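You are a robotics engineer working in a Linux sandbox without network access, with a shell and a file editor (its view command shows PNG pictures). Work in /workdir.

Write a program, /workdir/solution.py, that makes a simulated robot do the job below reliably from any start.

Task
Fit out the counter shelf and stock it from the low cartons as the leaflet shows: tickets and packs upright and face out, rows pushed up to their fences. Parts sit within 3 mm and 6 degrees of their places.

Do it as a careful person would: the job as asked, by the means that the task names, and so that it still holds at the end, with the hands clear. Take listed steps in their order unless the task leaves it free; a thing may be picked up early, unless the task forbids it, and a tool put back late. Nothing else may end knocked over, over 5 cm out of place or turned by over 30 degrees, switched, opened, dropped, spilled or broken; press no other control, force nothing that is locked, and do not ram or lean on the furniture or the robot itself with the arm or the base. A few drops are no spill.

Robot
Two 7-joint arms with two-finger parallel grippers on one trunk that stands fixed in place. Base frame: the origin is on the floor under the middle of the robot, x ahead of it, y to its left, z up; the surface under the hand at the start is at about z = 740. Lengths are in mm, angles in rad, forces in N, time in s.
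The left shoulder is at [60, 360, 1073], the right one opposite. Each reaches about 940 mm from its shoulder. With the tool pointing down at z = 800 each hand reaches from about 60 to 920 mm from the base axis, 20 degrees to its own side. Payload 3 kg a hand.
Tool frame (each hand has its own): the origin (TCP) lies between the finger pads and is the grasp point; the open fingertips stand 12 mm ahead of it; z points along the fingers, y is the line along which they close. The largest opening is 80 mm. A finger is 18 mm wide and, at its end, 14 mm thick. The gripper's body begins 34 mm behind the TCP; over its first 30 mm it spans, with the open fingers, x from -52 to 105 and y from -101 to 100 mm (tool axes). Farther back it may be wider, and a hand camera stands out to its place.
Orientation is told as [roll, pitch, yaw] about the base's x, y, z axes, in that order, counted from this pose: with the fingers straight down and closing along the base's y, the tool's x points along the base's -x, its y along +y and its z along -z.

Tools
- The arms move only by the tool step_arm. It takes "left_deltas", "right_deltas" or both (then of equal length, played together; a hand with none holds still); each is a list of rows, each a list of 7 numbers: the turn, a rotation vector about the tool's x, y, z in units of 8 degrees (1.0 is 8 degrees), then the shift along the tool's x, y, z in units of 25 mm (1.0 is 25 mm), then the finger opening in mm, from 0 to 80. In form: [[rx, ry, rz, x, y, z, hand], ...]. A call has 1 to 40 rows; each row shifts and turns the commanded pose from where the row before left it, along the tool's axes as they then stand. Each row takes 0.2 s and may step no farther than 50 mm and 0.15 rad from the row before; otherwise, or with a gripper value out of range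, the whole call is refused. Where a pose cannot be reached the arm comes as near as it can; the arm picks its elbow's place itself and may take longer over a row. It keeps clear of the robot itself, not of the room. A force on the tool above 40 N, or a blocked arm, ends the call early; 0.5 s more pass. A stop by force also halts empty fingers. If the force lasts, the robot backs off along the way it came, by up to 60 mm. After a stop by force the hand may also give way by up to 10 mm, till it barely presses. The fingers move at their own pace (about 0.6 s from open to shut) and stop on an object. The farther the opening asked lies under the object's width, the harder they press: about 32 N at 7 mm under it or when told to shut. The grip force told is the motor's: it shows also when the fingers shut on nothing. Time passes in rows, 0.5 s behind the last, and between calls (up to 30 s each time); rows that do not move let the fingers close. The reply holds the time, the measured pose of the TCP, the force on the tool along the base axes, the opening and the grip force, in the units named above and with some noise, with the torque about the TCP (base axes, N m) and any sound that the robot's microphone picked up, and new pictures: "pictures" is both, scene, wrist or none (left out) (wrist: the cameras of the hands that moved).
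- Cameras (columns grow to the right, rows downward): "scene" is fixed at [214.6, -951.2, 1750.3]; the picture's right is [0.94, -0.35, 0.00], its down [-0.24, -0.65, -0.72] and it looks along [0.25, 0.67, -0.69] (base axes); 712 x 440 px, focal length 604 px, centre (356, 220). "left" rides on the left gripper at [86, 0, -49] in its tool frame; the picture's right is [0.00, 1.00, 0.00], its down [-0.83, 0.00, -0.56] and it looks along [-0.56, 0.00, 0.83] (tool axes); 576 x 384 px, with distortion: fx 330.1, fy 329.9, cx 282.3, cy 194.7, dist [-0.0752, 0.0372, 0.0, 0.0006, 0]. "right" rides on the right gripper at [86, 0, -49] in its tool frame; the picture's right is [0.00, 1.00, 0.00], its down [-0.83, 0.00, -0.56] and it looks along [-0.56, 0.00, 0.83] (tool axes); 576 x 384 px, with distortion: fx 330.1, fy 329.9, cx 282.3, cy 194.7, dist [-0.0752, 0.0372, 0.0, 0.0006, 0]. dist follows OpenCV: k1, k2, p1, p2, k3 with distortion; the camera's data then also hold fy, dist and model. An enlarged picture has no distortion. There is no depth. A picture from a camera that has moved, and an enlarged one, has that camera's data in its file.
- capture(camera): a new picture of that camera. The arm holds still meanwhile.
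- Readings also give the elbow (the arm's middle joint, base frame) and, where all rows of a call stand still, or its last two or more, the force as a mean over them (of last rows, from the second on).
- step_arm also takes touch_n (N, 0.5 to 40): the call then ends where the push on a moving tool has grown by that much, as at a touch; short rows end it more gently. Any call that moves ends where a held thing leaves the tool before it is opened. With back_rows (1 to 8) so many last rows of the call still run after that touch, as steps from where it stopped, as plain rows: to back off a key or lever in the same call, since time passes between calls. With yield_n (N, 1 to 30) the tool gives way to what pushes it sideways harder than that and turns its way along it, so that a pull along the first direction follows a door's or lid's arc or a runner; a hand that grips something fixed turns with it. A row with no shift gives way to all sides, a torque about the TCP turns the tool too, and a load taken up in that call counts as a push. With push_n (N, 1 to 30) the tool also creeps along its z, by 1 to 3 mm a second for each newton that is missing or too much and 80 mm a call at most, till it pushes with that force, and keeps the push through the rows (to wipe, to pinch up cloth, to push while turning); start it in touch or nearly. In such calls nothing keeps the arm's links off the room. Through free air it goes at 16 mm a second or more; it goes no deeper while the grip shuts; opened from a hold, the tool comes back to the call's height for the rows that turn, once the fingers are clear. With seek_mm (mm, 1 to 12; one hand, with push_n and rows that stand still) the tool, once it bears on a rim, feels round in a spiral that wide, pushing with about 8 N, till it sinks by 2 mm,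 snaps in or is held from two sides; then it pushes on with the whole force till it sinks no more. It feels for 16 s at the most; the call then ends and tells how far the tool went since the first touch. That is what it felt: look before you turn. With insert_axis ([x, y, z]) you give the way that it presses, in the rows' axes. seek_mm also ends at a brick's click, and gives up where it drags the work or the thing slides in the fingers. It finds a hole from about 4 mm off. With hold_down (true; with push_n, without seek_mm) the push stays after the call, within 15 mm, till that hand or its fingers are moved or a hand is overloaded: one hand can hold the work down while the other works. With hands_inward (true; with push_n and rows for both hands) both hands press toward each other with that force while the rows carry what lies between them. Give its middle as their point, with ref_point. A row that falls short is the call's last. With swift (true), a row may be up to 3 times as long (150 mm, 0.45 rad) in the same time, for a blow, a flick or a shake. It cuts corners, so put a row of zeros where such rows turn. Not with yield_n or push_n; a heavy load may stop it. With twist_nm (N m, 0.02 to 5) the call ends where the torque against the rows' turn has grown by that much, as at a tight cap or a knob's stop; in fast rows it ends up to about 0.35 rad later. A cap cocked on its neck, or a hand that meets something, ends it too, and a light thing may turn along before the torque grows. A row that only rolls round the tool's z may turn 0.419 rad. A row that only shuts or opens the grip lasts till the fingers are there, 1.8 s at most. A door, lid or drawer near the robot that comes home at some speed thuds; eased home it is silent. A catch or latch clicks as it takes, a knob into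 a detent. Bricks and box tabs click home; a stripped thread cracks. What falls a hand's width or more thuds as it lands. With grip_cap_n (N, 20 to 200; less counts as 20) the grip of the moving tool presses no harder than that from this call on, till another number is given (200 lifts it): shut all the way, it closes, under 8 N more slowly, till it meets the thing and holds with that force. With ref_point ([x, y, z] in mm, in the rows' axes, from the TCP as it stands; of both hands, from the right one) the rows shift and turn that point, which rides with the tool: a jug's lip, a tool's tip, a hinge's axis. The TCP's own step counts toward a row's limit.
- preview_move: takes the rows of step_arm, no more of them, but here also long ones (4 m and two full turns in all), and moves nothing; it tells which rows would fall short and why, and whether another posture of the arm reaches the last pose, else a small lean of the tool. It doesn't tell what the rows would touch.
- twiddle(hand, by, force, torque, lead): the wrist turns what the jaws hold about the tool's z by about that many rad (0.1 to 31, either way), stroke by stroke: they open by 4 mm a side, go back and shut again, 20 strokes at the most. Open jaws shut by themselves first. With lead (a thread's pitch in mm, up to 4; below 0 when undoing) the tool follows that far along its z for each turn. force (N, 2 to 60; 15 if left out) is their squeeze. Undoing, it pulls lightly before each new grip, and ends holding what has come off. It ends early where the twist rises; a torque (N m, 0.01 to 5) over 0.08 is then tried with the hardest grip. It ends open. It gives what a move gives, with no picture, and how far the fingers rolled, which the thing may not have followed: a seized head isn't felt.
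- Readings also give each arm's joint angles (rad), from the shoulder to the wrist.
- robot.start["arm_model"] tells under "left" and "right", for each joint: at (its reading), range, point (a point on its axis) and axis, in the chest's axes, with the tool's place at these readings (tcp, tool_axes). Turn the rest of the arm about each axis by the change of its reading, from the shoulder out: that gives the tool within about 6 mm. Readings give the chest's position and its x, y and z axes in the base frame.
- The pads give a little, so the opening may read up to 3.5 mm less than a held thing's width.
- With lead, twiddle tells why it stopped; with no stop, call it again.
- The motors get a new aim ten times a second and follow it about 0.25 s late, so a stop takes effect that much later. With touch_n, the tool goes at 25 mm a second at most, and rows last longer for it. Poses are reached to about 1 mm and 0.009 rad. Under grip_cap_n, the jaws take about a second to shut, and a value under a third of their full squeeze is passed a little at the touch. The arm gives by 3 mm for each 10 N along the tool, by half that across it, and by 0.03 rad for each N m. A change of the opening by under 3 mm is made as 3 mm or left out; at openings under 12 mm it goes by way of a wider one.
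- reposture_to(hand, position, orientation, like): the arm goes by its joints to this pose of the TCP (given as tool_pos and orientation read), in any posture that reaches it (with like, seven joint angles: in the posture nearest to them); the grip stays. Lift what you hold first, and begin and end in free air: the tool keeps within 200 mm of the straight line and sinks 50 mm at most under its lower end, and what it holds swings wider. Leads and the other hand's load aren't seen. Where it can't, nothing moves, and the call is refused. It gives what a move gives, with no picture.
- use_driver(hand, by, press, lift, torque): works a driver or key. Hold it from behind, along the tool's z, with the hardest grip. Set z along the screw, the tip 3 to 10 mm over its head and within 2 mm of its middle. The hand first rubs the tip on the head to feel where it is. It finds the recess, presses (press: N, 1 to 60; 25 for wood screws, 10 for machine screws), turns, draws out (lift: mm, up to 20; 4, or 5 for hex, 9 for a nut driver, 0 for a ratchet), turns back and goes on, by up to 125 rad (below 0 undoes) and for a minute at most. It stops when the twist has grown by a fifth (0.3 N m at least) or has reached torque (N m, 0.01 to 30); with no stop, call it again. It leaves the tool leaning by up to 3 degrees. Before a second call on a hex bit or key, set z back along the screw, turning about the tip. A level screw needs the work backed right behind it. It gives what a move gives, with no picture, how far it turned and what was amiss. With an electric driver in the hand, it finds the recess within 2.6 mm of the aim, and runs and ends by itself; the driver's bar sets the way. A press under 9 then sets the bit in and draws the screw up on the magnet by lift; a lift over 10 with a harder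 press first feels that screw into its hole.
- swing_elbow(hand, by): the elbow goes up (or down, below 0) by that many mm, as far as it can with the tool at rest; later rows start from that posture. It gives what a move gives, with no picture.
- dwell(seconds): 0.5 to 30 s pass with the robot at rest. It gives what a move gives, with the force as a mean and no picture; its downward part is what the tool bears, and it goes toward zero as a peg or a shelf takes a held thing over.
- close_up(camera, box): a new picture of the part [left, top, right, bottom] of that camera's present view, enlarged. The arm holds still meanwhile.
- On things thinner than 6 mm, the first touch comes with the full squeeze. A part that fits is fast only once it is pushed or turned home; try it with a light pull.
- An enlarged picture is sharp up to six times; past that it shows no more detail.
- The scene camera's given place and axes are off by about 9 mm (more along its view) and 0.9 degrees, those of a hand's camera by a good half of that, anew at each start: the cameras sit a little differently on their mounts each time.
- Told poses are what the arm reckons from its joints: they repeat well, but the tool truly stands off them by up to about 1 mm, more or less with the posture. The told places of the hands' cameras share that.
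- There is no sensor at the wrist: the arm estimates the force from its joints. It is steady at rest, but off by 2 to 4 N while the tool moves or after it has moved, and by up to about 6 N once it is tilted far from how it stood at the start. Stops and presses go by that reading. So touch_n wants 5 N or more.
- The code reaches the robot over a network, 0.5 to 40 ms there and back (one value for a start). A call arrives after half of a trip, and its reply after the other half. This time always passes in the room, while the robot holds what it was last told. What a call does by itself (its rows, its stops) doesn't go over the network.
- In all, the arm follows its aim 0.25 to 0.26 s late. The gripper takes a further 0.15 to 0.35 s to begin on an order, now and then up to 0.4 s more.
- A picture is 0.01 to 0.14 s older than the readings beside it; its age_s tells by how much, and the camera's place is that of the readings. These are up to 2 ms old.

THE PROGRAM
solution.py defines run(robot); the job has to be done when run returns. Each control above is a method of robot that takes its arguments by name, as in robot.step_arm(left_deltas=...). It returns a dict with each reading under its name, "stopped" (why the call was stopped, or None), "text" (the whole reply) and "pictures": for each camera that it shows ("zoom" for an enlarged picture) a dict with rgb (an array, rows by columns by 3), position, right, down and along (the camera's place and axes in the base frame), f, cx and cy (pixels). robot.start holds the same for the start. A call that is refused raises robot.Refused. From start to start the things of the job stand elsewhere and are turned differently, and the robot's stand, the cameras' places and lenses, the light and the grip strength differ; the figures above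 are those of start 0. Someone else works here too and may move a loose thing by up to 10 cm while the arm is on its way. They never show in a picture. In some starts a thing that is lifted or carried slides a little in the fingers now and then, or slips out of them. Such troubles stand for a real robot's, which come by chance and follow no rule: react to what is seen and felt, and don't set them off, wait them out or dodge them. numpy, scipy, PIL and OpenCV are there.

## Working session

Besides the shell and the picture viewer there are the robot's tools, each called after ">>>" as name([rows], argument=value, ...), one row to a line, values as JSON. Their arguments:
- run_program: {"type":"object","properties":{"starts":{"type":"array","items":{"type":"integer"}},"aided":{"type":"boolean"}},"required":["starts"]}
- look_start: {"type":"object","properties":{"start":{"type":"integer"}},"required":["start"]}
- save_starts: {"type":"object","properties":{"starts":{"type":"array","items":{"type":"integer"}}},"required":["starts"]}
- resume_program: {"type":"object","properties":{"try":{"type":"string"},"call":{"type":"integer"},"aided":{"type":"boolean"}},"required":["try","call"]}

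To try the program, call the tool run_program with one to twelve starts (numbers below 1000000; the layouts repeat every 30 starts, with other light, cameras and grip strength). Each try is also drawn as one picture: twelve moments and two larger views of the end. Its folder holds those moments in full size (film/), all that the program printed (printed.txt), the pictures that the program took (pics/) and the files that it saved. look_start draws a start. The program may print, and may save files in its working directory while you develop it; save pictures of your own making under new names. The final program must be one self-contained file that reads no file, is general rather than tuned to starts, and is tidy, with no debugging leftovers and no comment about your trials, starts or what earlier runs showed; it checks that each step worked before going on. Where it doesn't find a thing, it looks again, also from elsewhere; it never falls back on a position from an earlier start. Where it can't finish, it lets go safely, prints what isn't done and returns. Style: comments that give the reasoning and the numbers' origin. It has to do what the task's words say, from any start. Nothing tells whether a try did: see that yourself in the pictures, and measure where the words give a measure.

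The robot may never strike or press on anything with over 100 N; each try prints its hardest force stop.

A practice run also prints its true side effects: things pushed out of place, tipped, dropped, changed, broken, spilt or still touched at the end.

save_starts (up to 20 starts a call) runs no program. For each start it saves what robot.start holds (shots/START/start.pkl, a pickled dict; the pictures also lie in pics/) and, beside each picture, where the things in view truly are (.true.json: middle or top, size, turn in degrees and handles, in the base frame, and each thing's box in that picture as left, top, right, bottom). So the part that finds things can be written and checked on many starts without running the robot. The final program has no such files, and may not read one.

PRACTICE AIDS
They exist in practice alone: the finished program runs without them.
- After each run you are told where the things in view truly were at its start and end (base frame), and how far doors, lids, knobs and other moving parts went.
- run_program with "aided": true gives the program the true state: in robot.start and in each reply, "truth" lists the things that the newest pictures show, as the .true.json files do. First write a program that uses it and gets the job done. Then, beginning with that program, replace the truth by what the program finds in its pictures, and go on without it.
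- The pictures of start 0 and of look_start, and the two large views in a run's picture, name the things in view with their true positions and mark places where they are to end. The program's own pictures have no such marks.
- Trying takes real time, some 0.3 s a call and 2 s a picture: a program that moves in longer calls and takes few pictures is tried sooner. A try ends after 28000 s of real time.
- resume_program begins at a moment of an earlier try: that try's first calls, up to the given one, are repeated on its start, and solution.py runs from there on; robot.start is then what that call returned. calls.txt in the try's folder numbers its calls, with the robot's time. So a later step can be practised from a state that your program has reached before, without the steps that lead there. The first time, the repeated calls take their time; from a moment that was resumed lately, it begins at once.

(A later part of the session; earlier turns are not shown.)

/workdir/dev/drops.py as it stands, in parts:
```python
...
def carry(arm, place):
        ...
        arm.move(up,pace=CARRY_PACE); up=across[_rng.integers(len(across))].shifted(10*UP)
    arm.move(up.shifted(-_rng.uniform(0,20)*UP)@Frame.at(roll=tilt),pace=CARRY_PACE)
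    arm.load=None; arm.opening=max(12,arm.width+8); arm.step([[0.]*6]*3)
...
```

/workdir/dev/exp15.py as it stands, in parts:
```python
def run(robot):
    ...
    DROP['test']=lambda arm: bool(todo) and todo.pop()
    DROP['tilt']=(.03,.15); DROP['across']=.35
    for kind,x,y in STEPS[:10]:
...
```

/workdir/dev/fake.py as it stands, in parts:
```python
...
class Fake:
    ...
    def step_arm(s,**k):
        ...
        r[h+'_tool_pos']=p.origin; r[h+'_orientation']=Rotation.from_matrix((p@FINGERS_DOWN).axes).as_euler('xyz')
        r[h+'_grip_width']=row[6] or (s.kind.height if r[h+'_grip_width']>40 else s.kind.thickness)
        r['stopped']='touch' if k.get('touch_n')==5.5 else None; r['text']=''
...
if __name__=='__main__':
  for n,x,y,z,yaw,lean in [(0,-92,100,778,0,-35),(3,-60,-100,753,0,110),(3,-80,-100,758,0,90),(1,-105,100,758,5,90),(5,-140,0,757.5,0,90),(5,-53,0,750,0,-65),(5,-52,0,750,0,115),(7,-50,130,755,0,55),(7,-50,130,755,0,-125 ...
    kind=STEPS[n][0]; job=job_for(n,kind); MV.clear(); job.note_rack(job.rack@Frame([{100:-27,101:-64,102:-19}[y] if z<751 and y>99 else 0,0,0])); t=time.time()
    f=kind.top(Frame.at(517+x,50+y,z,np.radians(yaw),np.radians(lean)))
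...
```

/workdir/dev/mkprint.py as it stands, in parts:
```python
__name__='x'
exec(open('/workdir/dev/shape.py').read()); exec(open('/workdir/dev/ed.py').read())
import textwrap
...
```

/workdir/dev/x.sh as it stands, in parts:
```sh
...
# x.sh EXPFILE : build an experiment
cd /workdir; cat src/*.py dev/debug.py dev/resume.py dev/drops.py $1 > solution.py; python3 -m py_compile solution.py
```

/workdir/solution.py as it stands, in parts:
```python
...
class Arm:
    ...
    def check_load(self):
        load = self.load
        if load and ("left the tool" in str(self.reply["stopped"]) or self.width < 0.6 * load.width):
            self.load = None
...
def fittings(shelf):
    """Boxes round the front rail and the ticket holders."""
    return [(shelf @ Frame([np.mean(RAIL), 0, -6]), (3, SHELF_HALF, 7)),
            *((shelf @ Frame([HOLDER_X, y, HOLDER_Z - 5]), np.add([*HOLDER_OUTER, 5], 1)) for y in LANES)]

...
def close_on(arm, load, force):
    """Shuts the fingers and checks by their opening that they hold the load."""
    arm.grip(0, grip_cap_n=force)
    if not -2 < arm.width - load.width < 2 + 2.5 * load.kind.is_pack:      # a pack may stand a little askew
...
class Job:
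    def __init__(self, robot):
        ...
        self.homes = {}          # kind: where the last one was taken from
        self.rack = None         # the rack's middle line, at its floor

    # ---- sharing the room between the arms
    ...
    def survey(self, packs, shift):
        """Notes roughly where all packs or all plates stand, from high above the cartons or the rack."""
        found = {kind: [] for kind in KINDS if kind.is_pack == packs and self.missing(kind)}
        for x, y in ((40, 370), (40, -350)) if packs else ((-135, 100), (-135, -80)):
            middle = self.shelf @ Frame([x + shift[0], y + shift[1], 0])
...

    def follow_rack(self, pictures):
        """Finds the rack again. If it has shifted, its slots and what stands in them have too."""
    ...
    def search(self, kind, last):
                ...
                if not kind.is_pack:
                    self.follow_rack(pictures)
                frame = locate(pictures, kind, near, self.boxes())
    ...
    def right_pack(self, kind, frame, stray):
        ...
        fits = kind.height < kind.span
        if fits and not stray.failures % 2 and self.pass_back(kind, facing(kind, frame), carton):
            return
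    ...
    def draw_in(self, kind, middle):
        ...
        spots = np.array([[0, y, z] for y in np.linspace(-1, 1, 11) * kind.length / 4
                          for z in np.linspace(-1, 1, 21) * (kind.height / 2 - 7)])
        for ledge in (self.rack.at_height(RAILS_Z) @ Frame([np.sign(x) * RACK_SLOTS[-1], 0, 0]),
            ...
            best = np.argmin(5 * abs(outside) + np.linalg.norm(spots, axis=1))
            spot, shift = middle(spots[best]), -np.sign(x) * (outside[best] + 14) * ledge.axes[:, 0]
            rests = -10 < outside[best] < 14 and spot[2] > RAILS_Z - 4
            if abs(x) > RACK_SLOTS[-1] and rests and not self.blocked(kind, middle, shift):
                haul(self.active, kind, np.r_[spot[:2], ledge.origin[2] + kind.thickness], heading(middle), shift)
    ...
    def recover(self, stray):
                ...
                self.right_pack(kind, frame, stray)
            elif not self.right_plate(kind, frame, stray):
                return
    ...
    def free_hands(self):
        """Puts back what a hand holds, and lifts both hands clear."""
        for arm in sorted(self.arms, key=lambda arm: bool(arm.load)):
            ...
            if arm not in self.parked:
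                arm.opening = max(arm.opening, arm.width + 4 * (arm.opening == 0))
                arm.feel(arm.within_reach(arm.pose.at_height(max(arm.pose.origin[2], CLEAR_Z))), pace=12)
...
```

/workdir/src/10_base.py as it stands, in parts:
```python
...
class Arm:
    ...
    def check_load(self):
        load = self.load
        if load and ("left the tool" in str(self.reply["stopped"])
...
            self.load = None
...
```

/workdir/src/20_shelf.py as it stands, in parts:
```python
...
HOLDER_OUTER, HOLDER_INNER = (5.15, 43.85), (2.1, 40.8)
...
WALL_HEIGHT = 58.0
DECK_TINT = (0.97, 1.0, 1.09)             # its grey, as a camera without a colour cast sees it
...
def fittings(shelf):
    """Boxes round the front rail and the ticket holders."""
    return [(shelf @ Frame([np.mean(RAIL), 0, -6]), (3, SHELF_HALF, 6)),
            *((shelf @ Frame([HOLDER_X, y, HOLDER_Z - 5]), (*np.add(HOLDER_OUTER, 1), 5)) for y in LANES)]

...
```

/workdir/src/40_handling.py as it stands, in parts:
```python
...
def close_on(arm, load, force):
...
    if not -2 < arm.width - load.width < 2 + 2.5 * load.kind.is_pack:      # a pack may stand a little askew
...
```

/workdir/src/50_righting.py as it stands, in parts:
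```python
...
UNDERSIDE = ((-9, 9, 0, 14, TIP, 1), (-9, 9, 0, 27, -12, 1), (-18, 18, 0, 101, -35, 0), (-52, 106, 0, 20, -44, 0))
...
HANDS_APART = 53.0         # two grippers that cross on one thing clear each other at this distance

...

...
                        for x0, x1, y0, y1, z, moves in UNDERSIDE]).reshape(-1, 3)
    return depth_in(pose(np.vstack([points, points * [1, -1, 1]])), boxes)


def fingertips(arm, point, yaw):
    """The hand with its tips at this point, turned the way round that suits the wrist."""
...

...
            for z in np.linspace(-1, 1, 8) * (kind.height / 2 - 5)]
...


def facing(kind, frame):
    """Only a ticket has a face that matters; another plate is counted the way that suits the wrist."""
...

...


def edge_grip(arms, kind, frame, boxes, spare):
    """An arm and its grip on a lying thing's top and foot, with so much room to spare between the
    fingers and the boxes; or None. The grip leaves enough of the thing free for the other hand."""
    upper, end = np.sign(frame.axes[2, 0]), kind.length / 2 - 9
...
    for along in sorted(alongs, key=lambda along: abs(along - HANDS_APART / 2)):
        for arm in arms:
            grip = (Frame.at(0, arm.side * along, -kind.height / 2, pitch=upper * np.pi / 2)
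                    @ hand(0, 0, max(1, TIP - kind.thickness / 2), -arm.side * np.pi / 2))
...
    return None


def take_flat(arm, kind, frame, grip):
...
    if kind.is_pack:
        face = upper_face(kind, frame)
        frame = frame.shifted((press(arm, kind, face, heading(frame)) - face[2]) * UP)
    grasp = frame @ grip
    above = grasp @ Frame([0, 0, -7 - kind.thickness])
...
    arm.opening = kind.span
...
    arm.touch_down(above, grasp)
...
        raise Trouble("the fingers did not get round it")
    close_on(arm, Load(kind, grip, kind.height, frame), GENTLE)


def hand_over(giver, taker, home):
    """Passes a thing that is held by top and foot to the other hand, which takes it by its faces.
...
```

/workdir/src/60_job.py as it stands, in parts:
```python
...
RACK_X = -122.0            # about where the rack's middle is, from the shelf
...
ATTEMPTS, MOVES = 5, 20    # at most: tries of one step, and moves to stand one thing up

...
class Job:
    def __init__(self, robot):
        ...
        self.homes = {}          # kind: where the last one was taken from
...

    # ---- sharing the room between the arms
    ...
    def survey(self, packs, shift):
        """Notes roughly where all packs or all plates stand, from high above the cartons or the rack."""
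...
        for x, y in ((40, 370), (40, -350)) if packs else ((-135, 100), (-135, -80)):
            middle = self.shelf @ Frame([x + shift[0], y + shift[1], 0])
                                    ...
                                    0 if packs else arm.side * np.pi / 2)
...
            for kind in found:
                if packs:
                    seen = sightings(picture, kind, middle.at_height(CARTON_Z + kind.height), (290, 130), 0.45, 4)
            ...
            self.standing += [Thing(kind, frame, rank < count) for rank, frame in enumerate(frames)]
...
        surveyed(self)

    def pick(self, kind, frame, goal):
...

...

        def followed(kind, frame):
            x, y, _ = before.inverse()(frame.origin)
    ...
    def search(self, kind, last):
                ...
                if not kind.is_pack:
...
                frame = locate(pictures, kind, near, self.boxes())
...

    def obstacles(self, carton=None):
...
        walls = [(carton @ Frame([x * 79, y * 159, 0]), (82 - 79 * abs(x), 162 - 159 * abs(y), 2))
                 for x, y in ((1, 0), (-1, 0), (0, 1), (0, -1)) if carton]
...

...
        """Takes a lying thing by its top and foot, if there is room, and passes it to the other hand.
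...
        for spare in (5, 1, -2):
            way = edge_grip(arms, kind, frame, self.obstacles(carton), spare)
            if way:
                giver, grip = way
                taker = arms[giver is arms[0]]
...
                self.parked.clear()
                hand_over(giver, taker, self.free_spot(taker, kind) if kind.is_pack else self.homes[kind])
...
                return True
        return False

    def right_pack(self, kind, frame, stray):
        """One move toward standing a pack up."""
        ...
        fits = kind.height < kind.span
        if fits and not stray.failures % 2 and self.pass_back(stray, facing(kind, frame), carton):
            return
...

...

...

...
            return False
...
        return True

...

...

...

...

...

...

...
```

```bash
cd /workdir && cat > /tmp/e.py <<'E'
exec(open('/workdir/dev/ed.py').read())
sub(B,'''        if load and ("left the tool" in str(self.reply["stopped"]) or self.width < 0.6 * load.width):''',
'''        if load and ("left the tool" in str(self.reply["stopped"])
                     or self.width < max(0.6 * load.width, self.opening + 1)):''')
sub(H,'''    """Shuts the fingers and checks by their opening that they hold the load."""
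    arm.grip(0, grip_cap_n=force)''','''    """Shuts the fingers and checks by their opening that they hold the load. On a plate they shut
    no farther than needed, so that a miss does not sweep it away."""
    arm.grip(0 if load.kind.is_pack else max(0, load.width - 8), grip_cap_n=force)''')
sub(J,'arm.width + 4 * (arm.opening == 0))','arm.width + 4 * (arm.read("grip_force") > 5))')
sub(J,'''CLEAR_Z))), pace=12)
''','''CLEAR_Z))), pace=12)
        self.use(None)
''')
sub(J,'"""Puts back what a hand holds, and lifts both hands clear."""','"""Puts back what a hand holds, and takes both arms out of the way."""')
sub(SH,'WALL_HEIGHT = 58.0','LEDGE_X = -34.0                           # the front of the ledge that the holders stand on\nWALL_HEIGHT = 58.0')
sub(R,'HANDS_APART = 53.0 ','GIVE = 2.5                 # fingertips may be sent this far into a floor: a touch stops them\nHANDS_APART = 53.0 ')
cut(R,'def edge_grip','def hand_over','''def bedding(pose, opening, boxes):
    """The shift and roll that let each fingertip sink by up to 4 mm, where there is no floor under it."""
    tips = [grid([-9, 0, 9], side * (opening / 2 + np.arange(-4, 15, 2)), TIP + 4 + GIVE) for side in (1, -1)]
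    sinks = [max(0, 4 - depth_in(pose(tip.reshape(-1, 3)), boxes)) for tip in tips]
    return Frame.at(z=np.mean(sinks), roll=(sinks[0] - sinks[1]) / (opening + 14))


def edge_grip(arms, kind, frame, boxes, spare):
    """An arm and its grip on a lying thing's top and foot, with so much room to spare between the
    fingers and the boxes; or None. The grip leaves enough of the thing free for the other hand."""
    upper, end = np.sign(frame.axes[2, 0]), kind.length / 2 - 9
    alongs = [HANDS_APART / 2] if kind.is_pack else np.arange(HANDS_APART - end, end, 3)
    for along in sorted(alongs, key=lambda along: abs(along - HANDS_APART / 2)):
        for arm in arms:
            grip = (Frame.at(0, arm.side * along, -kind.height / 2, pitch=upper * np.pi / 2)
                    @ hand(0, 0, max(1, TIP - kind.thickness / 2), -arm.side * np.pi / 2))
            if arm.reaches(frame @ grip) and not any(clearance(frame @ grip, opening, boxes, max(spare, 0))
                                                     for opening in (kind.span + 2 * spare, kind.height)):
                return arm, grip if kind.is_pack else grip @ bedding(frame @ grip, kind.span, boxes)
    return None


def take_flat(arm, kind, frame, grip):
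    """Takes a lying thing by its top and foot. For a pack, a touch first tells its height exactly."""
    if kind.is_pack:
        face = upper_face(kind, frame)
        frame = frame.shifted((press(arm, kind, face, heading(frame)) - face[2]) * UP)
    grasp = frame @ grip
    above = grasp @ Frame([0, 0, -7 - kind.thickness])
    arm.move(arm.pose.at_height(max(arm.pose.origin[2], above.origin[2] + 60)))
    arm.opening = kind.span
    arm.move(*arm.way_to(above.shifted(50 * UP), 0 if kind.is_pack else CLEAR_Z))
    arm.touch_down(above, grasp)
    if np.linalg.norm(arm.pose.origin - grasp.origin) > 5:
        raise Trouble("the fingers did not get round it")
    close_on(arm, Load(kind, grip, kind.height, frame), GENTLE)


''')
cut(R,'def clearance','def fingertips','''def clearance(pose, opening, boxes, spare=0):
    """How far the gripper has to rise from this pose to clear the boxes, with so much to spare beside it."""
    points = np.vstack([grid(np.linspace(x0 - spare, x1 + spare, 24), np.linspace(y0, y1, 18) + moves * opening / 2, z)
                        for x0, x1, y0, y1, z, moves in UNDERSIDE]).reshape(-1, 3)
    return depth_in(pose(np.vstack([points, points * [1, -1, 1]])), boxes)


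''')
cut(J,'    def obstacles','    def right_pack','''    def obstacles(self, carton=None):
        """The boxes that fingers must keep out of."""
        walls = [(carton @ Frame([x * 79, y * 159, 0]), (82 - 79 * abs(x), 162 - 159 * abs(y), 2))
                 for x, y in ((1, 0), (-1, 0), (0, 1), (0, -1)) if carton]
        floors = [(Frame(), (2000, 2000, BENCH_Z)), (self.rack.at_height(0), (*RACK_HALF, RAILS_Z)),
                  (self.shelf.at_height(0), (-LEDGE_X, SHELF_HALF, RAILS_Z)), *fittings(self.shelf),
                  (self.shelf @ Frame([DECK_DEPTH / 2, 0, -10]), (DECK_DEPTH / 2, SHELF_HALF, 10))]
        return [*self.boxes(), back_wall(self.shelf), *walls,
                *((frame.shifted(-GIVE * UP), half) for frame, half in floors)]

    def pass_back(self, stray, frame, carton=None):
        """Takes a lying thing by its top and foot, if there is room, and passes it to the other hand.
        After a miss the fingers come down a little to one side."""
        kind, arms = stray.kind, sorted(self.arms, key=lambda arm: arm.stretch(frame))
        for spare in (5, 1, -2):
            way = edge_grip(arms, kind, frame, self.obstacles(carton), spare)
            if way:
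                giver, grip = way
                taker = arms[giver is arms[0]]
                take_flat(self.use(giver), kind, frame, grip.shifted([0, wrap(3 * stray.failures, 9), 0]))
                self.parked.clear()
                hand_over(giver, taker, self.free_spot(taker, kind) if kind.is_pack else self.homes[kind])
                self.use(taker).move((taker.load.home @ taker.load.grip).at_height(VIEWS_Z), pace=CARRY_PACE)
                taker.take_posture(ELBOW_UP)
                return True
        return False

''')
sub(J,'self.pass_back(kind, facing(kind, frame), carton)','self.pass_back(stray, facing(kind, frame), carton)')
sub(SH,'(3, SHELF_HALF, 7)),','(3, SHELF_HALF, 6)),')
sub(SH,'np.add([*HOLDER_OUTER, 5], 1))','(*np.add(HOLDER_OUTER, 1), 5))')
sub(J,'''        found = {kind: [] for kind in KINDS if kind.is_pack == packs and self.missing(kind)}
''','''        found, pictures = {kind: [] for kind in KINDS if kind.is_pack == packs and self.missing(kind)}, []
''')
sub(J,'''            for kind in found:
                if packs:''','''            pictures.append(picture)
            for kind in found:
                if packs:''')
sub(J,'''        surveyed(self)
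''','''        if not packs:
            self.rack = find_rack(pictures, self.rack, self.boxes())
            self.rack_place = self.rack_place or self.rack
        surveyed(self)
''')
sub(J,'''        self.rack = None         # the rack's middle line, at its floor
''','''        self.rack = None         # the rack's middle, at its floor
        self.rack_place = None   # where that was at first
''')
cut(J,'    def follow_rack','        def followed','''    def note_rack(self, rack):
        """If the rack has shifted, its slots and what stands in them have too."""
        before, self.rack = self.rack, rack

''')
sub(J,'self.follow_rack(pictures)','self.note_rack(find_rack(pictures, self.rack, self.boxes()))')
cut(J,'    def blocked','    def draw_in','''    def shift_rack(self, by):
        """Hauls the rack toward the shelf, by a free pair of its rails."""
        arm = self.use(self.worker(self.rack))
        point = min((self.rack.at_height(RAILS_Z)([x, 0, 0]) for x in RACK_SLOTS[2:]),
                    key=lambda point: clearance(fingertips(arm, point, self.rack.yaw), 40, self.boxes()))
        haul(arm, DIVIDER, point, self.rack.yaw, by * self.rack.axes[:, 0])
        self.note_rack(self.rack @ Frame([by, 0, 0]))

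    def return_rack(self):
        off = self.rack.inverse()(self.rack_place.origin)[0]
        if abs(off) > 20:
            self.shift_rack(off)

    def fit_gap(self, kind, middle):
        """Suits the gap between rack and shelf to a plate that has fallen into it. If the plate rests on
        one side, a narrower gap makes it stand out enough to be pressed on. If it lies on the bench,
        a wider one makes room for the fingers."""
        x, y, _ = self.shelf.inverse()(middle.origin)
        gap = self.rack.inverse()(self.shelf([LEDGE_X, y, 0]))[0] - RACK_HALF[0]
        rests = middle.origin[2] + kind.height / 2 * abs(middle.axes[2, 2]) > RAILS_Z - 1
        by = max(0, gap - (kind.height - 20)) if rests else min(0, gap - WIDE_GAP)
        log('GAP', gap, rests, by)
        if not 0 < LEDGE_X - x < gap or abs(by) < 4:
            return False
        self.shift_rack(by)
        return True

''')
sub(J,'not self.blocked(kind, middle, shift)','not blocked(kind, middle, shift, 0, self.boxes())')
sub(J,'np.linspace(-1, 1, 21) * (kind.height / 2 - 7)','np.linspace(-1, 1, 21) * min(kind.height / 2 - 9, 16)')
sub(J,'-np.sign(x) * (outside[best] + 14) * ledge','-np.sign(x) * (outside[best] + 15) * ledge')
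sub(J,'rests = -10 < outside[best] < 14 and spot[2] > RAILS_Z - 4','rests = -10 < outside[best] < 12 and spot[2] > RAILS_Z - 2')
sub(R,'def facing','''def blocked(kind, middle, shift, turn, boxes):
    """Whether a lying plate would run into one of the boxes if it were shifted and turned so."""
    face = [[0, y, z] for y in np.linspace(-0.47, 0.47, 24) * kind.length
            for z in np.linspace(-1, 1, 8) * (kind.height / 2 - 5)]
    way = [middle.moved(share * shift, share * turn)(face) for share in np.linspace(0.1, 1, 10)]
    return depth_in(np.vstack(way), boxes) > 0


def facing''')
cut(J,'    def drag_free','    def stands_again','''    def drag_free(self, kind, middle):
        """Drags a plate that lies flat to the nearest place on the same floor where there is room to
        take it, and turns it square on the way. Along the rails it slides best."""
        floor, half = self.rack.at_height(RAILS_Z), np.subtract(RACK_HALF, 8)
        if middle.origin[2] < RACK_Z:
            floor, half = self.shelf.at_height(BENCH_Z), np.array([160, 400])
        elif self.on_shelf(middle):
            floor, half = self.shelf @ Frame([DECK_DEPTH / 2, 0, 0]), np.array([DECK_DEPTH / 2, SHELF_HALF])
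        if np.any(abs(floor.inverse()(middle.origin)) > [*half + 8, 10]):
            return False
        flat = Frame.at(*middle.origin[:2], floor.origin[2] + kind.thickness / 2, heading(middle),
                        np.sign(lean_of(middle)) * np.pi / 2)
        boxes, turns = self.obstacles(), wrap(floor.yaw - heading(middle) + np.pi / 2 * np.arange(4))
        ways = sorted((3 * abs(x) + abs(y) + 100 * abs(turn), x, y, turn) for turn in turns[abs(turns) < 2]
                      for x in range(-80, 81, 4) for y in (-120, -60, -20, 0, 20, 60, 120) if np.hypot(x, y) > 5)
        for spare in (5, 1):
            for _, x, y, turn in ways:
                shift = floor.axes @ [x, y, 0]
                goal = flat.moved(shift, turn)
                if (np.all(abs(floor.inverse()(goal.origin)[:2]) <= half)
                        and not blocked(kind, flat, shift, turn, boxes)
                        and edge_grip(self.arms, kind, facing(kind, kind.top(goal)), boxes, spare)):
                    haul(self.active, kind, flat.origin, heading(middle), shift, turn)
                    return True
        return False

    def can_wait(self, kind, frame):
        """A plate that lies low and off the deck is in nobody's way, and is easier to get at once the
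        others of its kind have left the rack."""
        corners = frame([[0, y * kind.length, z] for y in (-0.5, 0.5) for z in (0, -kind.height)])
        x, _, z = self.shelf.inverse()(corners).max(0)
        return x < RAIL[0] and z < 5 and any(thing.kind is kind and thing.sure for thing in self.standing)

    def right_plate(self, kind, frame, stray):
        """One move toward standing a plate in the rack again; returns whether there was room for any.
        The likeliest move comes first, but after three tries it makes way for the others."""
        arm, frame, lean = self.active, facing(kind, frame), abs(lean_of(frame))
        moves = {
            "swing": lambda: lean < 1.2 and pull_up(arm, kind, frame, self.homes[kind], self.obstacles(), 6),
            "graze": lambda: lean < 1.2 and pull_up(arm, kind, frame, self.homes[kind], self.obstacles(), 2),
            "shove": lambda: lean < 1.2 and shove(arm, kind, frame, self.boxes()),
            "take": lambda: np.sin(lean) > 0.93 and self.pass_back(stray, frame),
            "draw": lambda: self.draw_in(kind, kind.middle(frame)),
            "gap": lambda: self.fit_gap(kind, kind.middle(frame)),
            "drag": lambda: self.drag_free(kind, kind.middle(frame))}
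        names = "swing shove graze draw" if lean < 0.9 else "take draw gap swing drag graze"
        for name in sorted(names.split(), key=lambda name: stray.tried[name] // 3):
            stray.tried[name] += 1
            log('MOVE', name)
            if moves[name]():
                return True
            stray.tried[name] -= 1
        log('MOVE none')
        return False

''')
sub(J,'elif not self.right_plate(kind, frame, stray):','elif self.can_wait(kind, frame) or not self.right_plate(kind, frame, stray):')
sub(J,'''            if not any(stray.failures and stray in self.strays for stray in strays):
                return
''','''            if strays and not kind.is_pack and not any(stray in self.strays for stray in strays):
                self.attempt(self.return_rack)
            if not any(stray.failures and stray in self.strays for stray in strays):
                return
''')
sub(J,'ATTEMPTS, MOVES = 5, 20 ','WIDE_GAP = 98.0            # room for a lying divider and two fingers, or to turn a lying ticket\nATTEMPTS, MOVES = 5, 20 ')
sub('dev/fake.py','(4,-152,150,772,0,-40)]:','(4,-152,150,772,0,-40),(3,-64,100,742,0,90),(3,-64,101,742,0,90),(7,-62,101,741.5,0,90),(5,-58,101,741.5,0,90),(3,-62,102,750,0,107)]:')
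sub('dev/fake.py','MV.clear();','MV.clear(); job.note_rack(job.rack@Frame([{100:-27,101:-64,102:-19}[y] if z<751 and y>99 else 0,0,0]));')
E
python3 /tmp/e.py; python3 dev/fake.py
```

```text
divider -92 100 778 -35 ['swing', 'shove'] True [-111.  157.  791.] -1.57 0.7
divider -60 -100 753 110 ['take', 'draw'] True [ -88. -100.  778.] 0.0 0.5
divider -80 -100 758 90 ['take', 'draw', 'gap', 'swing', 'drag'] True [-104. -100.  776.] 0.02 12.6
divider -105 100 758 90 ['take'] the fingers did not close on it [-102.   68.  768.] 1.66 0.4
short fence -140 0 757.5 90 ['take', 'draw', 'gap', 'swing', 'drag'] True [-140.  -20.  775.] 0.02 0.3
short fence -53 0 750 -65 ['take', 'draw'] True [-90.  -1. 777.] 0.0 0.0
short fence -52 0 750 115 ['take', 'draw', 'gap'] True [-96.   1. 774.] 0.02 0.0
blue ticket -50 130 755 55 ['take', 'draw'] True [-42. 130. 786.] 0.0 0.0
blue ticket -50 130 755 -125 ['take', 'draw'] True [-42. 130. 786.] 0.0 0.0
blue ticket -32 130 766.5 90 ['take', 'draw'] True [-42. 130. 786.] 0.0 0.1
blue ticket 30 130 769.5 90 ['take', 'draw', 'gap', 'swing', 'drag'] True [ 58. 130. 788.] -1.57 1.8
divider 100 -30 770 90 ['take'] the fingers did not close on it [ 75. -21. 780.] -0.35 0.0
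short fence 30 0 769.5 90 ['take'] the fingers did not close on it [ 25.  27. 780.] -1.4 0.0
blue ticket -150 120 762 50 ['swing'] True [-170.  120.  783.] -1.57 0.7
long fence -152 150 772 -40 ['swing'] True [-138.  175.  784.] -1.57 0.7
divider -64 100 742 90 ['take', 'draw', 'gap'] True [-169.   -1.  774.] 0.02 0.5
divider -64 101 742 90 ['take', 'draw', 'gap', 'swing', 'drag'] True [-64. 221. 760.] 0.0 7.6
blue ticket -62 101 741.5 90 ['take', 'draw', 'gap', 'swing', 'drag'] True [-62. 221. 760.] 0.0 1.0
short fence -58 101 741.5 90 ['take', 'draw', 'gap', 'swing', 'drag'] True [-58. 221. 760.] 0.0 3.5
divider -62 102 750 107 ['take', 'draw', 'gap'] True [-107.    0.  774.] 0.02 0.5
```

```bash
cd /workdir && cat > /tmp/e.py <<'E'
exec(open('/workdir/dev/ed.py').read())
sub(J,'np.array([160, 400])','np.array([160, 170])')
sub(J,'> [*half + 8, 10]):','> [*half + (8, 70), 10]):')
sub('dev/fake.py',"row[6] or (s.kind.height if r[h+'_grip_width']>40 else s.kind.thickness)","s.kind.height if row[6]==s.kind.height-8 else row[6] or s.kind.thickness")
sub('dev/drops.py','''    arm.move(up.shifted''','''    elif _rng.random()<DROP.get('gap',0):
        arm.move(up,pace=CARRY_PACE); up=up.moved([arm.shelf.origin[0]+_rng.uniform(-100,-35)-up.origin[0],0,10],_rng.normal()*.08)
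    arm.move(up.shifted''')
sub('dev/exp15.py',"DROP['across']=.35","DROP['across']=.2; DROP['gap']=.7")
E
python3 /tmp/e.py; python3 dev/fake.py | sed -n '4p;12,13p;16,20p'; dev/x.sh dev/exp15.py
```

```text
divider -105 100 758 90 ['take'] True [-109.  121. 1000.] -1.55 0.4
divider 100 -30 770 90 ['take'] True [ -73. -126. 1000.] 1.59 0.0
short fence 30 0 769.5 90 ['take'] True [-137.  -26. 1000.] 1.59 0.0
divider -64 100 742 90 ['take', 'draw', 'gap'] True [-169.   -1.  774.] 0.02 0.5
divider -64 101 742 90 ['take', 'draw', 'gap', 'swing', 'drag'] True [-84. 101. 760.] 0.0 15.3
blue ticket -62 101 741.5 90 ['take', 'draw', 'gap', 'swing', 'drag'] True [-90. 101. 759.] -1.57 2.3
short fence -58 101 741.5 90 ['take', 'draw', 'gap', 'swing', 'drag'] True [-82.  41. 759.] 0.0 3.8
divider -62 102 750 107 ['take', 'draw', 'gap'] True [-107.    0.  774.] 0.02 0.5
```

>>> run_program(starts=[87,89,91], aided=true)

```text
start 87: the program ran to its end; ended at 379 s after 179 calls; force stops 0; side effects: none; picture: runs/062_start87/film.png
truly, at the start (base frame, mm): lane divider middle [335.0, 163.0, 774.0], turned -90.0 degrees; lane divider middle [336.0, -37.0, 774.0], turned -90.0 degrees; lane divider middle [366.0, 163.0, 774.0], turned -90.0 degrees; lane divider middle [367.0, -37.0, 774.0], turned -90.0 degrees; long front fence middle [304.0, 212.0, 767.0], turned -90.0 degrees; blue price ticket middle [275.0, -62.0, 771.0], turned -90.0 degrees; short front fence middle [305.0, 63.0, 767.0], turned -90.0 degrees; yellow price ticket middle [273.0, 188.0, 771.0], turned -90.0 degrees; long front fence middle [306.0, -86.0, 767.0], turned -90.0 degrees; purple price ticket middle [274.0, 63.0, 771.0], turned -90.0 degrees; lavender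 wipes pack middle [388.0, 399.0, 787.0], turned -89.0 degrees; pocket wipes pack middle [451.0, 399.0, 777.0], turned -92.0 degrees; travel wipes pack middle [514.0, 399.0, 776.0], turned -89.0 degrees; lavender wipes pack middle [577.0, 399.0, 787.0], turned 89.0 degrees; pocket wipes pack middle [640.0, 398.0, 777.0], turned -88.0 degrees; travel wipes pack middle [356.0, -276.0, 776.0], turned -95.0 degrees
truly, at the end (base frame, mm): lane divider middle [542.0, 254.0, 784.0], turned 0.0 degrees; lane divider middle [542.0, 106.0, 784.0], turned 0.0 degrees; lane divider middle [403.0, 170.0, 742.0], turned -90.0 degrees; lane divider middle [542.0, -6.0, 784.0], turned 180.0 degrees; long front fence middle [270.0, 213.0, 767.0], turned -91.0 degrees; blue price ticket middle [235.0, -60.0, 771.0], turned -91.0 degrees; short front fence middle [268.0, 64.0, 767.0], turned -91.0 degrees; yellow price ticket middle [239.0, 190.0, 771.0], turned -91.0 degrees; long front fence middle [266.0, -85.0, 767.0], turned -91.0 degrees; purple price ticket middle [237.0, 65.0, 771.0], turned -91.0 degrees; lavender wipes pack middle [388.0, 399.0, 787.0], turned -89.0 degrees; pocket wipes pack middle [451.0, 399.0, 777.0], turned -92.0 degrees; travel wipes pack middle [514.0, 399.0, 776.0], turned -89.0 degrees; travel wipes pack middle [356.0, -276.0, 776.0], turned -95.0 degrees; lavender wipes pack middle [419.0, -282.0, 787.0], turned -98.0 degrees; pocket wipes pack middle [481.0, -289.0, 777.0], turned 85.0 degrees

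 43 divider drop; L60:t96 L88:t96 L116:t96 L148:t96 L163:t90 L176:t90FAILED it has fallen and could not be stood up

start 89: the program ran to its end; ended at 1558 s after 777 calls; force stops 0; side effects: none; picture: runs/062_start89/film.png
truly, at the start (base frame, mm): lane divider middle [408.0, 28.0, 774.0], turned -91.0 degrees; lane divider middle [406.0, -172.0, 774.0], turned -91.0 degrees; lane divider middle [439.0, 27.0, 774.0], turned -91.0 degrees; lane divider middle [437.0, -173.0, 774.0], turned -91.0 degrees; long front fence middle [378.0, 77.0, 767.0], turned -91.0 degrees; blue price ticket middle [344.0, -197.0, 771.0], turned -91.0 degrees; short front fence middle [376.0, -72.0, 767.0], turned -91.0 degrees; yellow price ticket middle [346.0, 53.0, 771.0], turned -91.0 degrees; long front fence middle [375.0, -221.0, 767.0], turned -91.0 degrees; purple price ticket middle [345.0, -72.0, 771.0], turned -91.0 degrees; lavender wipes pack middle [442.0, 312.0, 787.0], turned -87.0 degrees; pocket wipes pack middle [505.0, 314.0, 777.0], turned -91.0 degrees; travel wipes pack middle [568.0, 315.0, 776.0], turned -88.0 degrees; lavender wipes pack middle [631.0, 317.0, 787.0], turned 90.0 degrees; pocket wipes pack middle [694.0, 318.0, 777.0], turned -87.0 degrees; travel wipes pack middle [388.0, -409.0, 776.0], turned -85.0 degrees
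truly, at the end (base frame, mm): lane divider middle [593.0, 154.0, 784.0], turned 0.0 degrees; lane divider middle [593.0, -106.0, 784.0], turned -180.0 degrees; lane divider middle [592.0, 5.0, 784.0], turned 0.0 degrees; lane divider middle [592.0, -254.0, 784.0], turned -180.0 degrees; long front fence middle [515.0, -180.0, 777.0], turned -90.0 degrees; blue price ticket middle [490.0, 80.0, 781.0], turned -90.0 degrees; short front fence middle [516.0, -50.0, 778.0], turned -90.0 degrees; yellow price ticket middle [490.0, -50.0, 781.0], turned -90.0 degrees; long front fence middle [515.0, 80.0, 777.0], turned -90.0 degrees; purple price ticket middle [490.0, -180.0, 781.0], turned -90.0 degrees; pocket wipes pack middle [505.0, 314.0, 777.0], turned -91.0 degrees; travel wipes pack middle [568.0, 315.0, 776.0], turned -88.0 degrees; lavender wipes pack middle [631.0, 317.0, 787.0], turned 90.0 degrees; pocket wipes pack middle [694.0, 318.0, 777.0], turned -87.0 degrees; travel wipes pack middle [388.0, -409.0, 776.0], turned -85.0 degrees; lavender wipes pack middle [451.0, -405.0, 787.0], turned -88.0 degrees

 43 divider drop; L56:t45
 139 divider drop; L156:t90 L171:t90
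 230 long fence drop; L243:t90
 277 short fence drop; L294:t90 L354:t90
 371 long fence drop; L390:t90
 447 blue ticket drop; L460:t126 L475:t114 L490:t120 L505:t90 L520:t90
 585 yellow ticket drop; L598:t90 L613:t90 L628:t90 L643:t90
 715 purple ticket drop; L728:t90

start 91: the program ran to its end; ended at 1074 s after 558 calls; force stops 0; side effects: none; picture: runs/062_start91/film.png
truly, at the start (base frame, mm): lane divider middle [452.0, 51.0, 774.0], turned -92.0 degrees; lane divider middle [444.0, -148.0, 774.0], turned -92.0 degrees; lane divider middle [483.0, 50.0, 774.0], turned -92.0 degrees; lane divider middle [475.0, -150.0, 774.0], turned -92.0 degrees; long front fence middle [423.0, 102.0, 767.0], turned -92.0 degrees; blue price ticket middle [381.0, -171.0, 771.0], turned -92.0 degrees; short front fence middle [417.0, -47.0, 767.0], turned -92.0 degrees; yellow price ticket middle [391.0, 79.0, 771.0], turned -92.0 degrees; long front fence middle [411.0, -196.0, 767.0], turned -92.0 degrees; purple price ticket middle [386.0, -46.0, 771.0], turned -92.0 degrees; lavender wipes pack middle [421.0, 322.0, 787.0], turned -98.0 degrees; pocket wipes pack middle [483.0, 311.0, 777.0], turned -102.0 degrees; travel wipes pack middle [545.0, 300.0, 776.0], turned -99.0 degrees; lavender wipes pack middle [607.0, 290.0, 787.0], turned 79.0 degrees; pocket wipes pack middle [669.0, 279.0, 777.0], turned -98.0 degrees; travel wipes pack middle [513.0, -372.0, 776.0], turned -95.0 degrees
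truly, at the end (base frame, mm): lane divider middle [643.0, 154.0, 784.0], turned 0.0 degrees; lane divider middle [643.0, -106.0, 784.0], turned 180.0 degrees; lane divider middle [642.0, 4.0, 784.0], turned 0.0 degrees; lane divider middle [641.0, -254.0, 784.0], turned 180.0 degrees; long front fence middle [566.0, 81.0, 777.0], turned -90.0 degrees; blue price ticket middle [474.0, 36.0, 757.0], turned -84.0 degrees; short front fence middle [566.0, -51.0, 778.0], turned -90.0 degrees; yellow price ticket middle [399.0, 76.0, 771.0], turned -90.0 degrees; long front fence middle [565.0, -180.0, 777.0], turned -90.0 degrees; purple price ticket middle [397.0, -49.0, 771.0], turned -90.0 degrees; lavender wipes pack middle [421.0, 322.0, 787.0], turned -98.0 degrees; pocket wipes pack middle [483.0, 311.0, 777.0], turned -102.0 degrees; travel wipes pack middle [545.0, 300.0, 776.0], turned -99.0 degrees; lavender wipes pack middle [607.0, 290.0, 787.0], turned 79.0 degrees; travel wipes pack middle [513.0, -372.0, 776.0], turned -95.0 degrees; lavender wipes pack middle [576.0, -379.0, 787.0], turned -98.0 degrees

 43 divider drop; L56:t82
 135 divider drop;
 190 long fence drop; L205:t48
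 255 short fence drop; L276:t90 L299:t90
 356 long fence drop;
 397 blue ticket drop; L416:t63 L435:t55 L450:t67 L469:t56 L484:t80 L499:t90 L514:t90
 519 blue ticket the fingers did not close on it; L532:t90
 537 blue ticket the fingers did not close on it; L550:t90
 555 blue ticket the fingers did not close on it;FAILED it has fallen and could not be stood up
```

```bash
cd /workdir && ls && wc -l src/* && grep "  L[0-9]\|^MOVE\|^GAP\|^RACK" runs/062_start87/log.txt | tail -40
```

```text
__pycache__
build.sh
dev
pics
runs
shots
solution.py
src
src_bak1
start0
view
   327 src/10_base.py
   240 src/20_shelf.py
   165 src/30_things.py
   167 src/40_handling.py
   255 src/45_finding.py
   272 src/50_righting.py
   709 src/60_job.py
  2135 total
RACK 5.673471611432048 -25.5 0.004000000000000115
RACK 7.53059613291106 -0.5 0.004000000000000115
  L60 0.53/0.00 [404 169 747] [  0   0 -77] err [ 1 -1  2] y0 t96
RACK 9.691331864885768 0.0 1.1102230246251565e-16
  L88 0.57/0.00 [404 169 746] [180   0 -99] err [ 1 -1  1] y0 t96
RACK 9.641449972248804 0.0 1.1102230246251565e-16
  L116 0.57/0.00 [404 169 747] [ 180    0 -101] err [ 1 -1  2] y0 t96
RACK 9.732904711513749 -0.5 1.1102230246251565e-16
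  L148 0.59/0.00 [404 169 746] [  0   0 -79] err [ 1 -1  1] y0 t96
MOVE take
MOVE draw
MOVE gap
GAP 60.9572046394357 False -37.0427953605643
RACK 7.473846491733695 1.5 -0.015999999999999903
  L163 0.55/0.00 [405 169 742] [ 0  0 92] err [ 2 -1  0] y0 t90
MOVE take
MOVE draw
MOVE gap
GAP 94.5740819565188 False -3.4259180434812038
MOVE swing
MOVE drag
MOVE graze
MOVE none
RACK 8.090701751057603 0.0 1.1102230246251565e-16
  L176 0.53/0.00 [405 169 742] [-180    0   88] err [ 2 -1  0] y0 t90
MOVE take
MOVE draw
MOVE gap
GAP 94.57396229423728 False -3.426037705762724
MOVE swing
MOVE drag
MOVE graze
MOVE none
```

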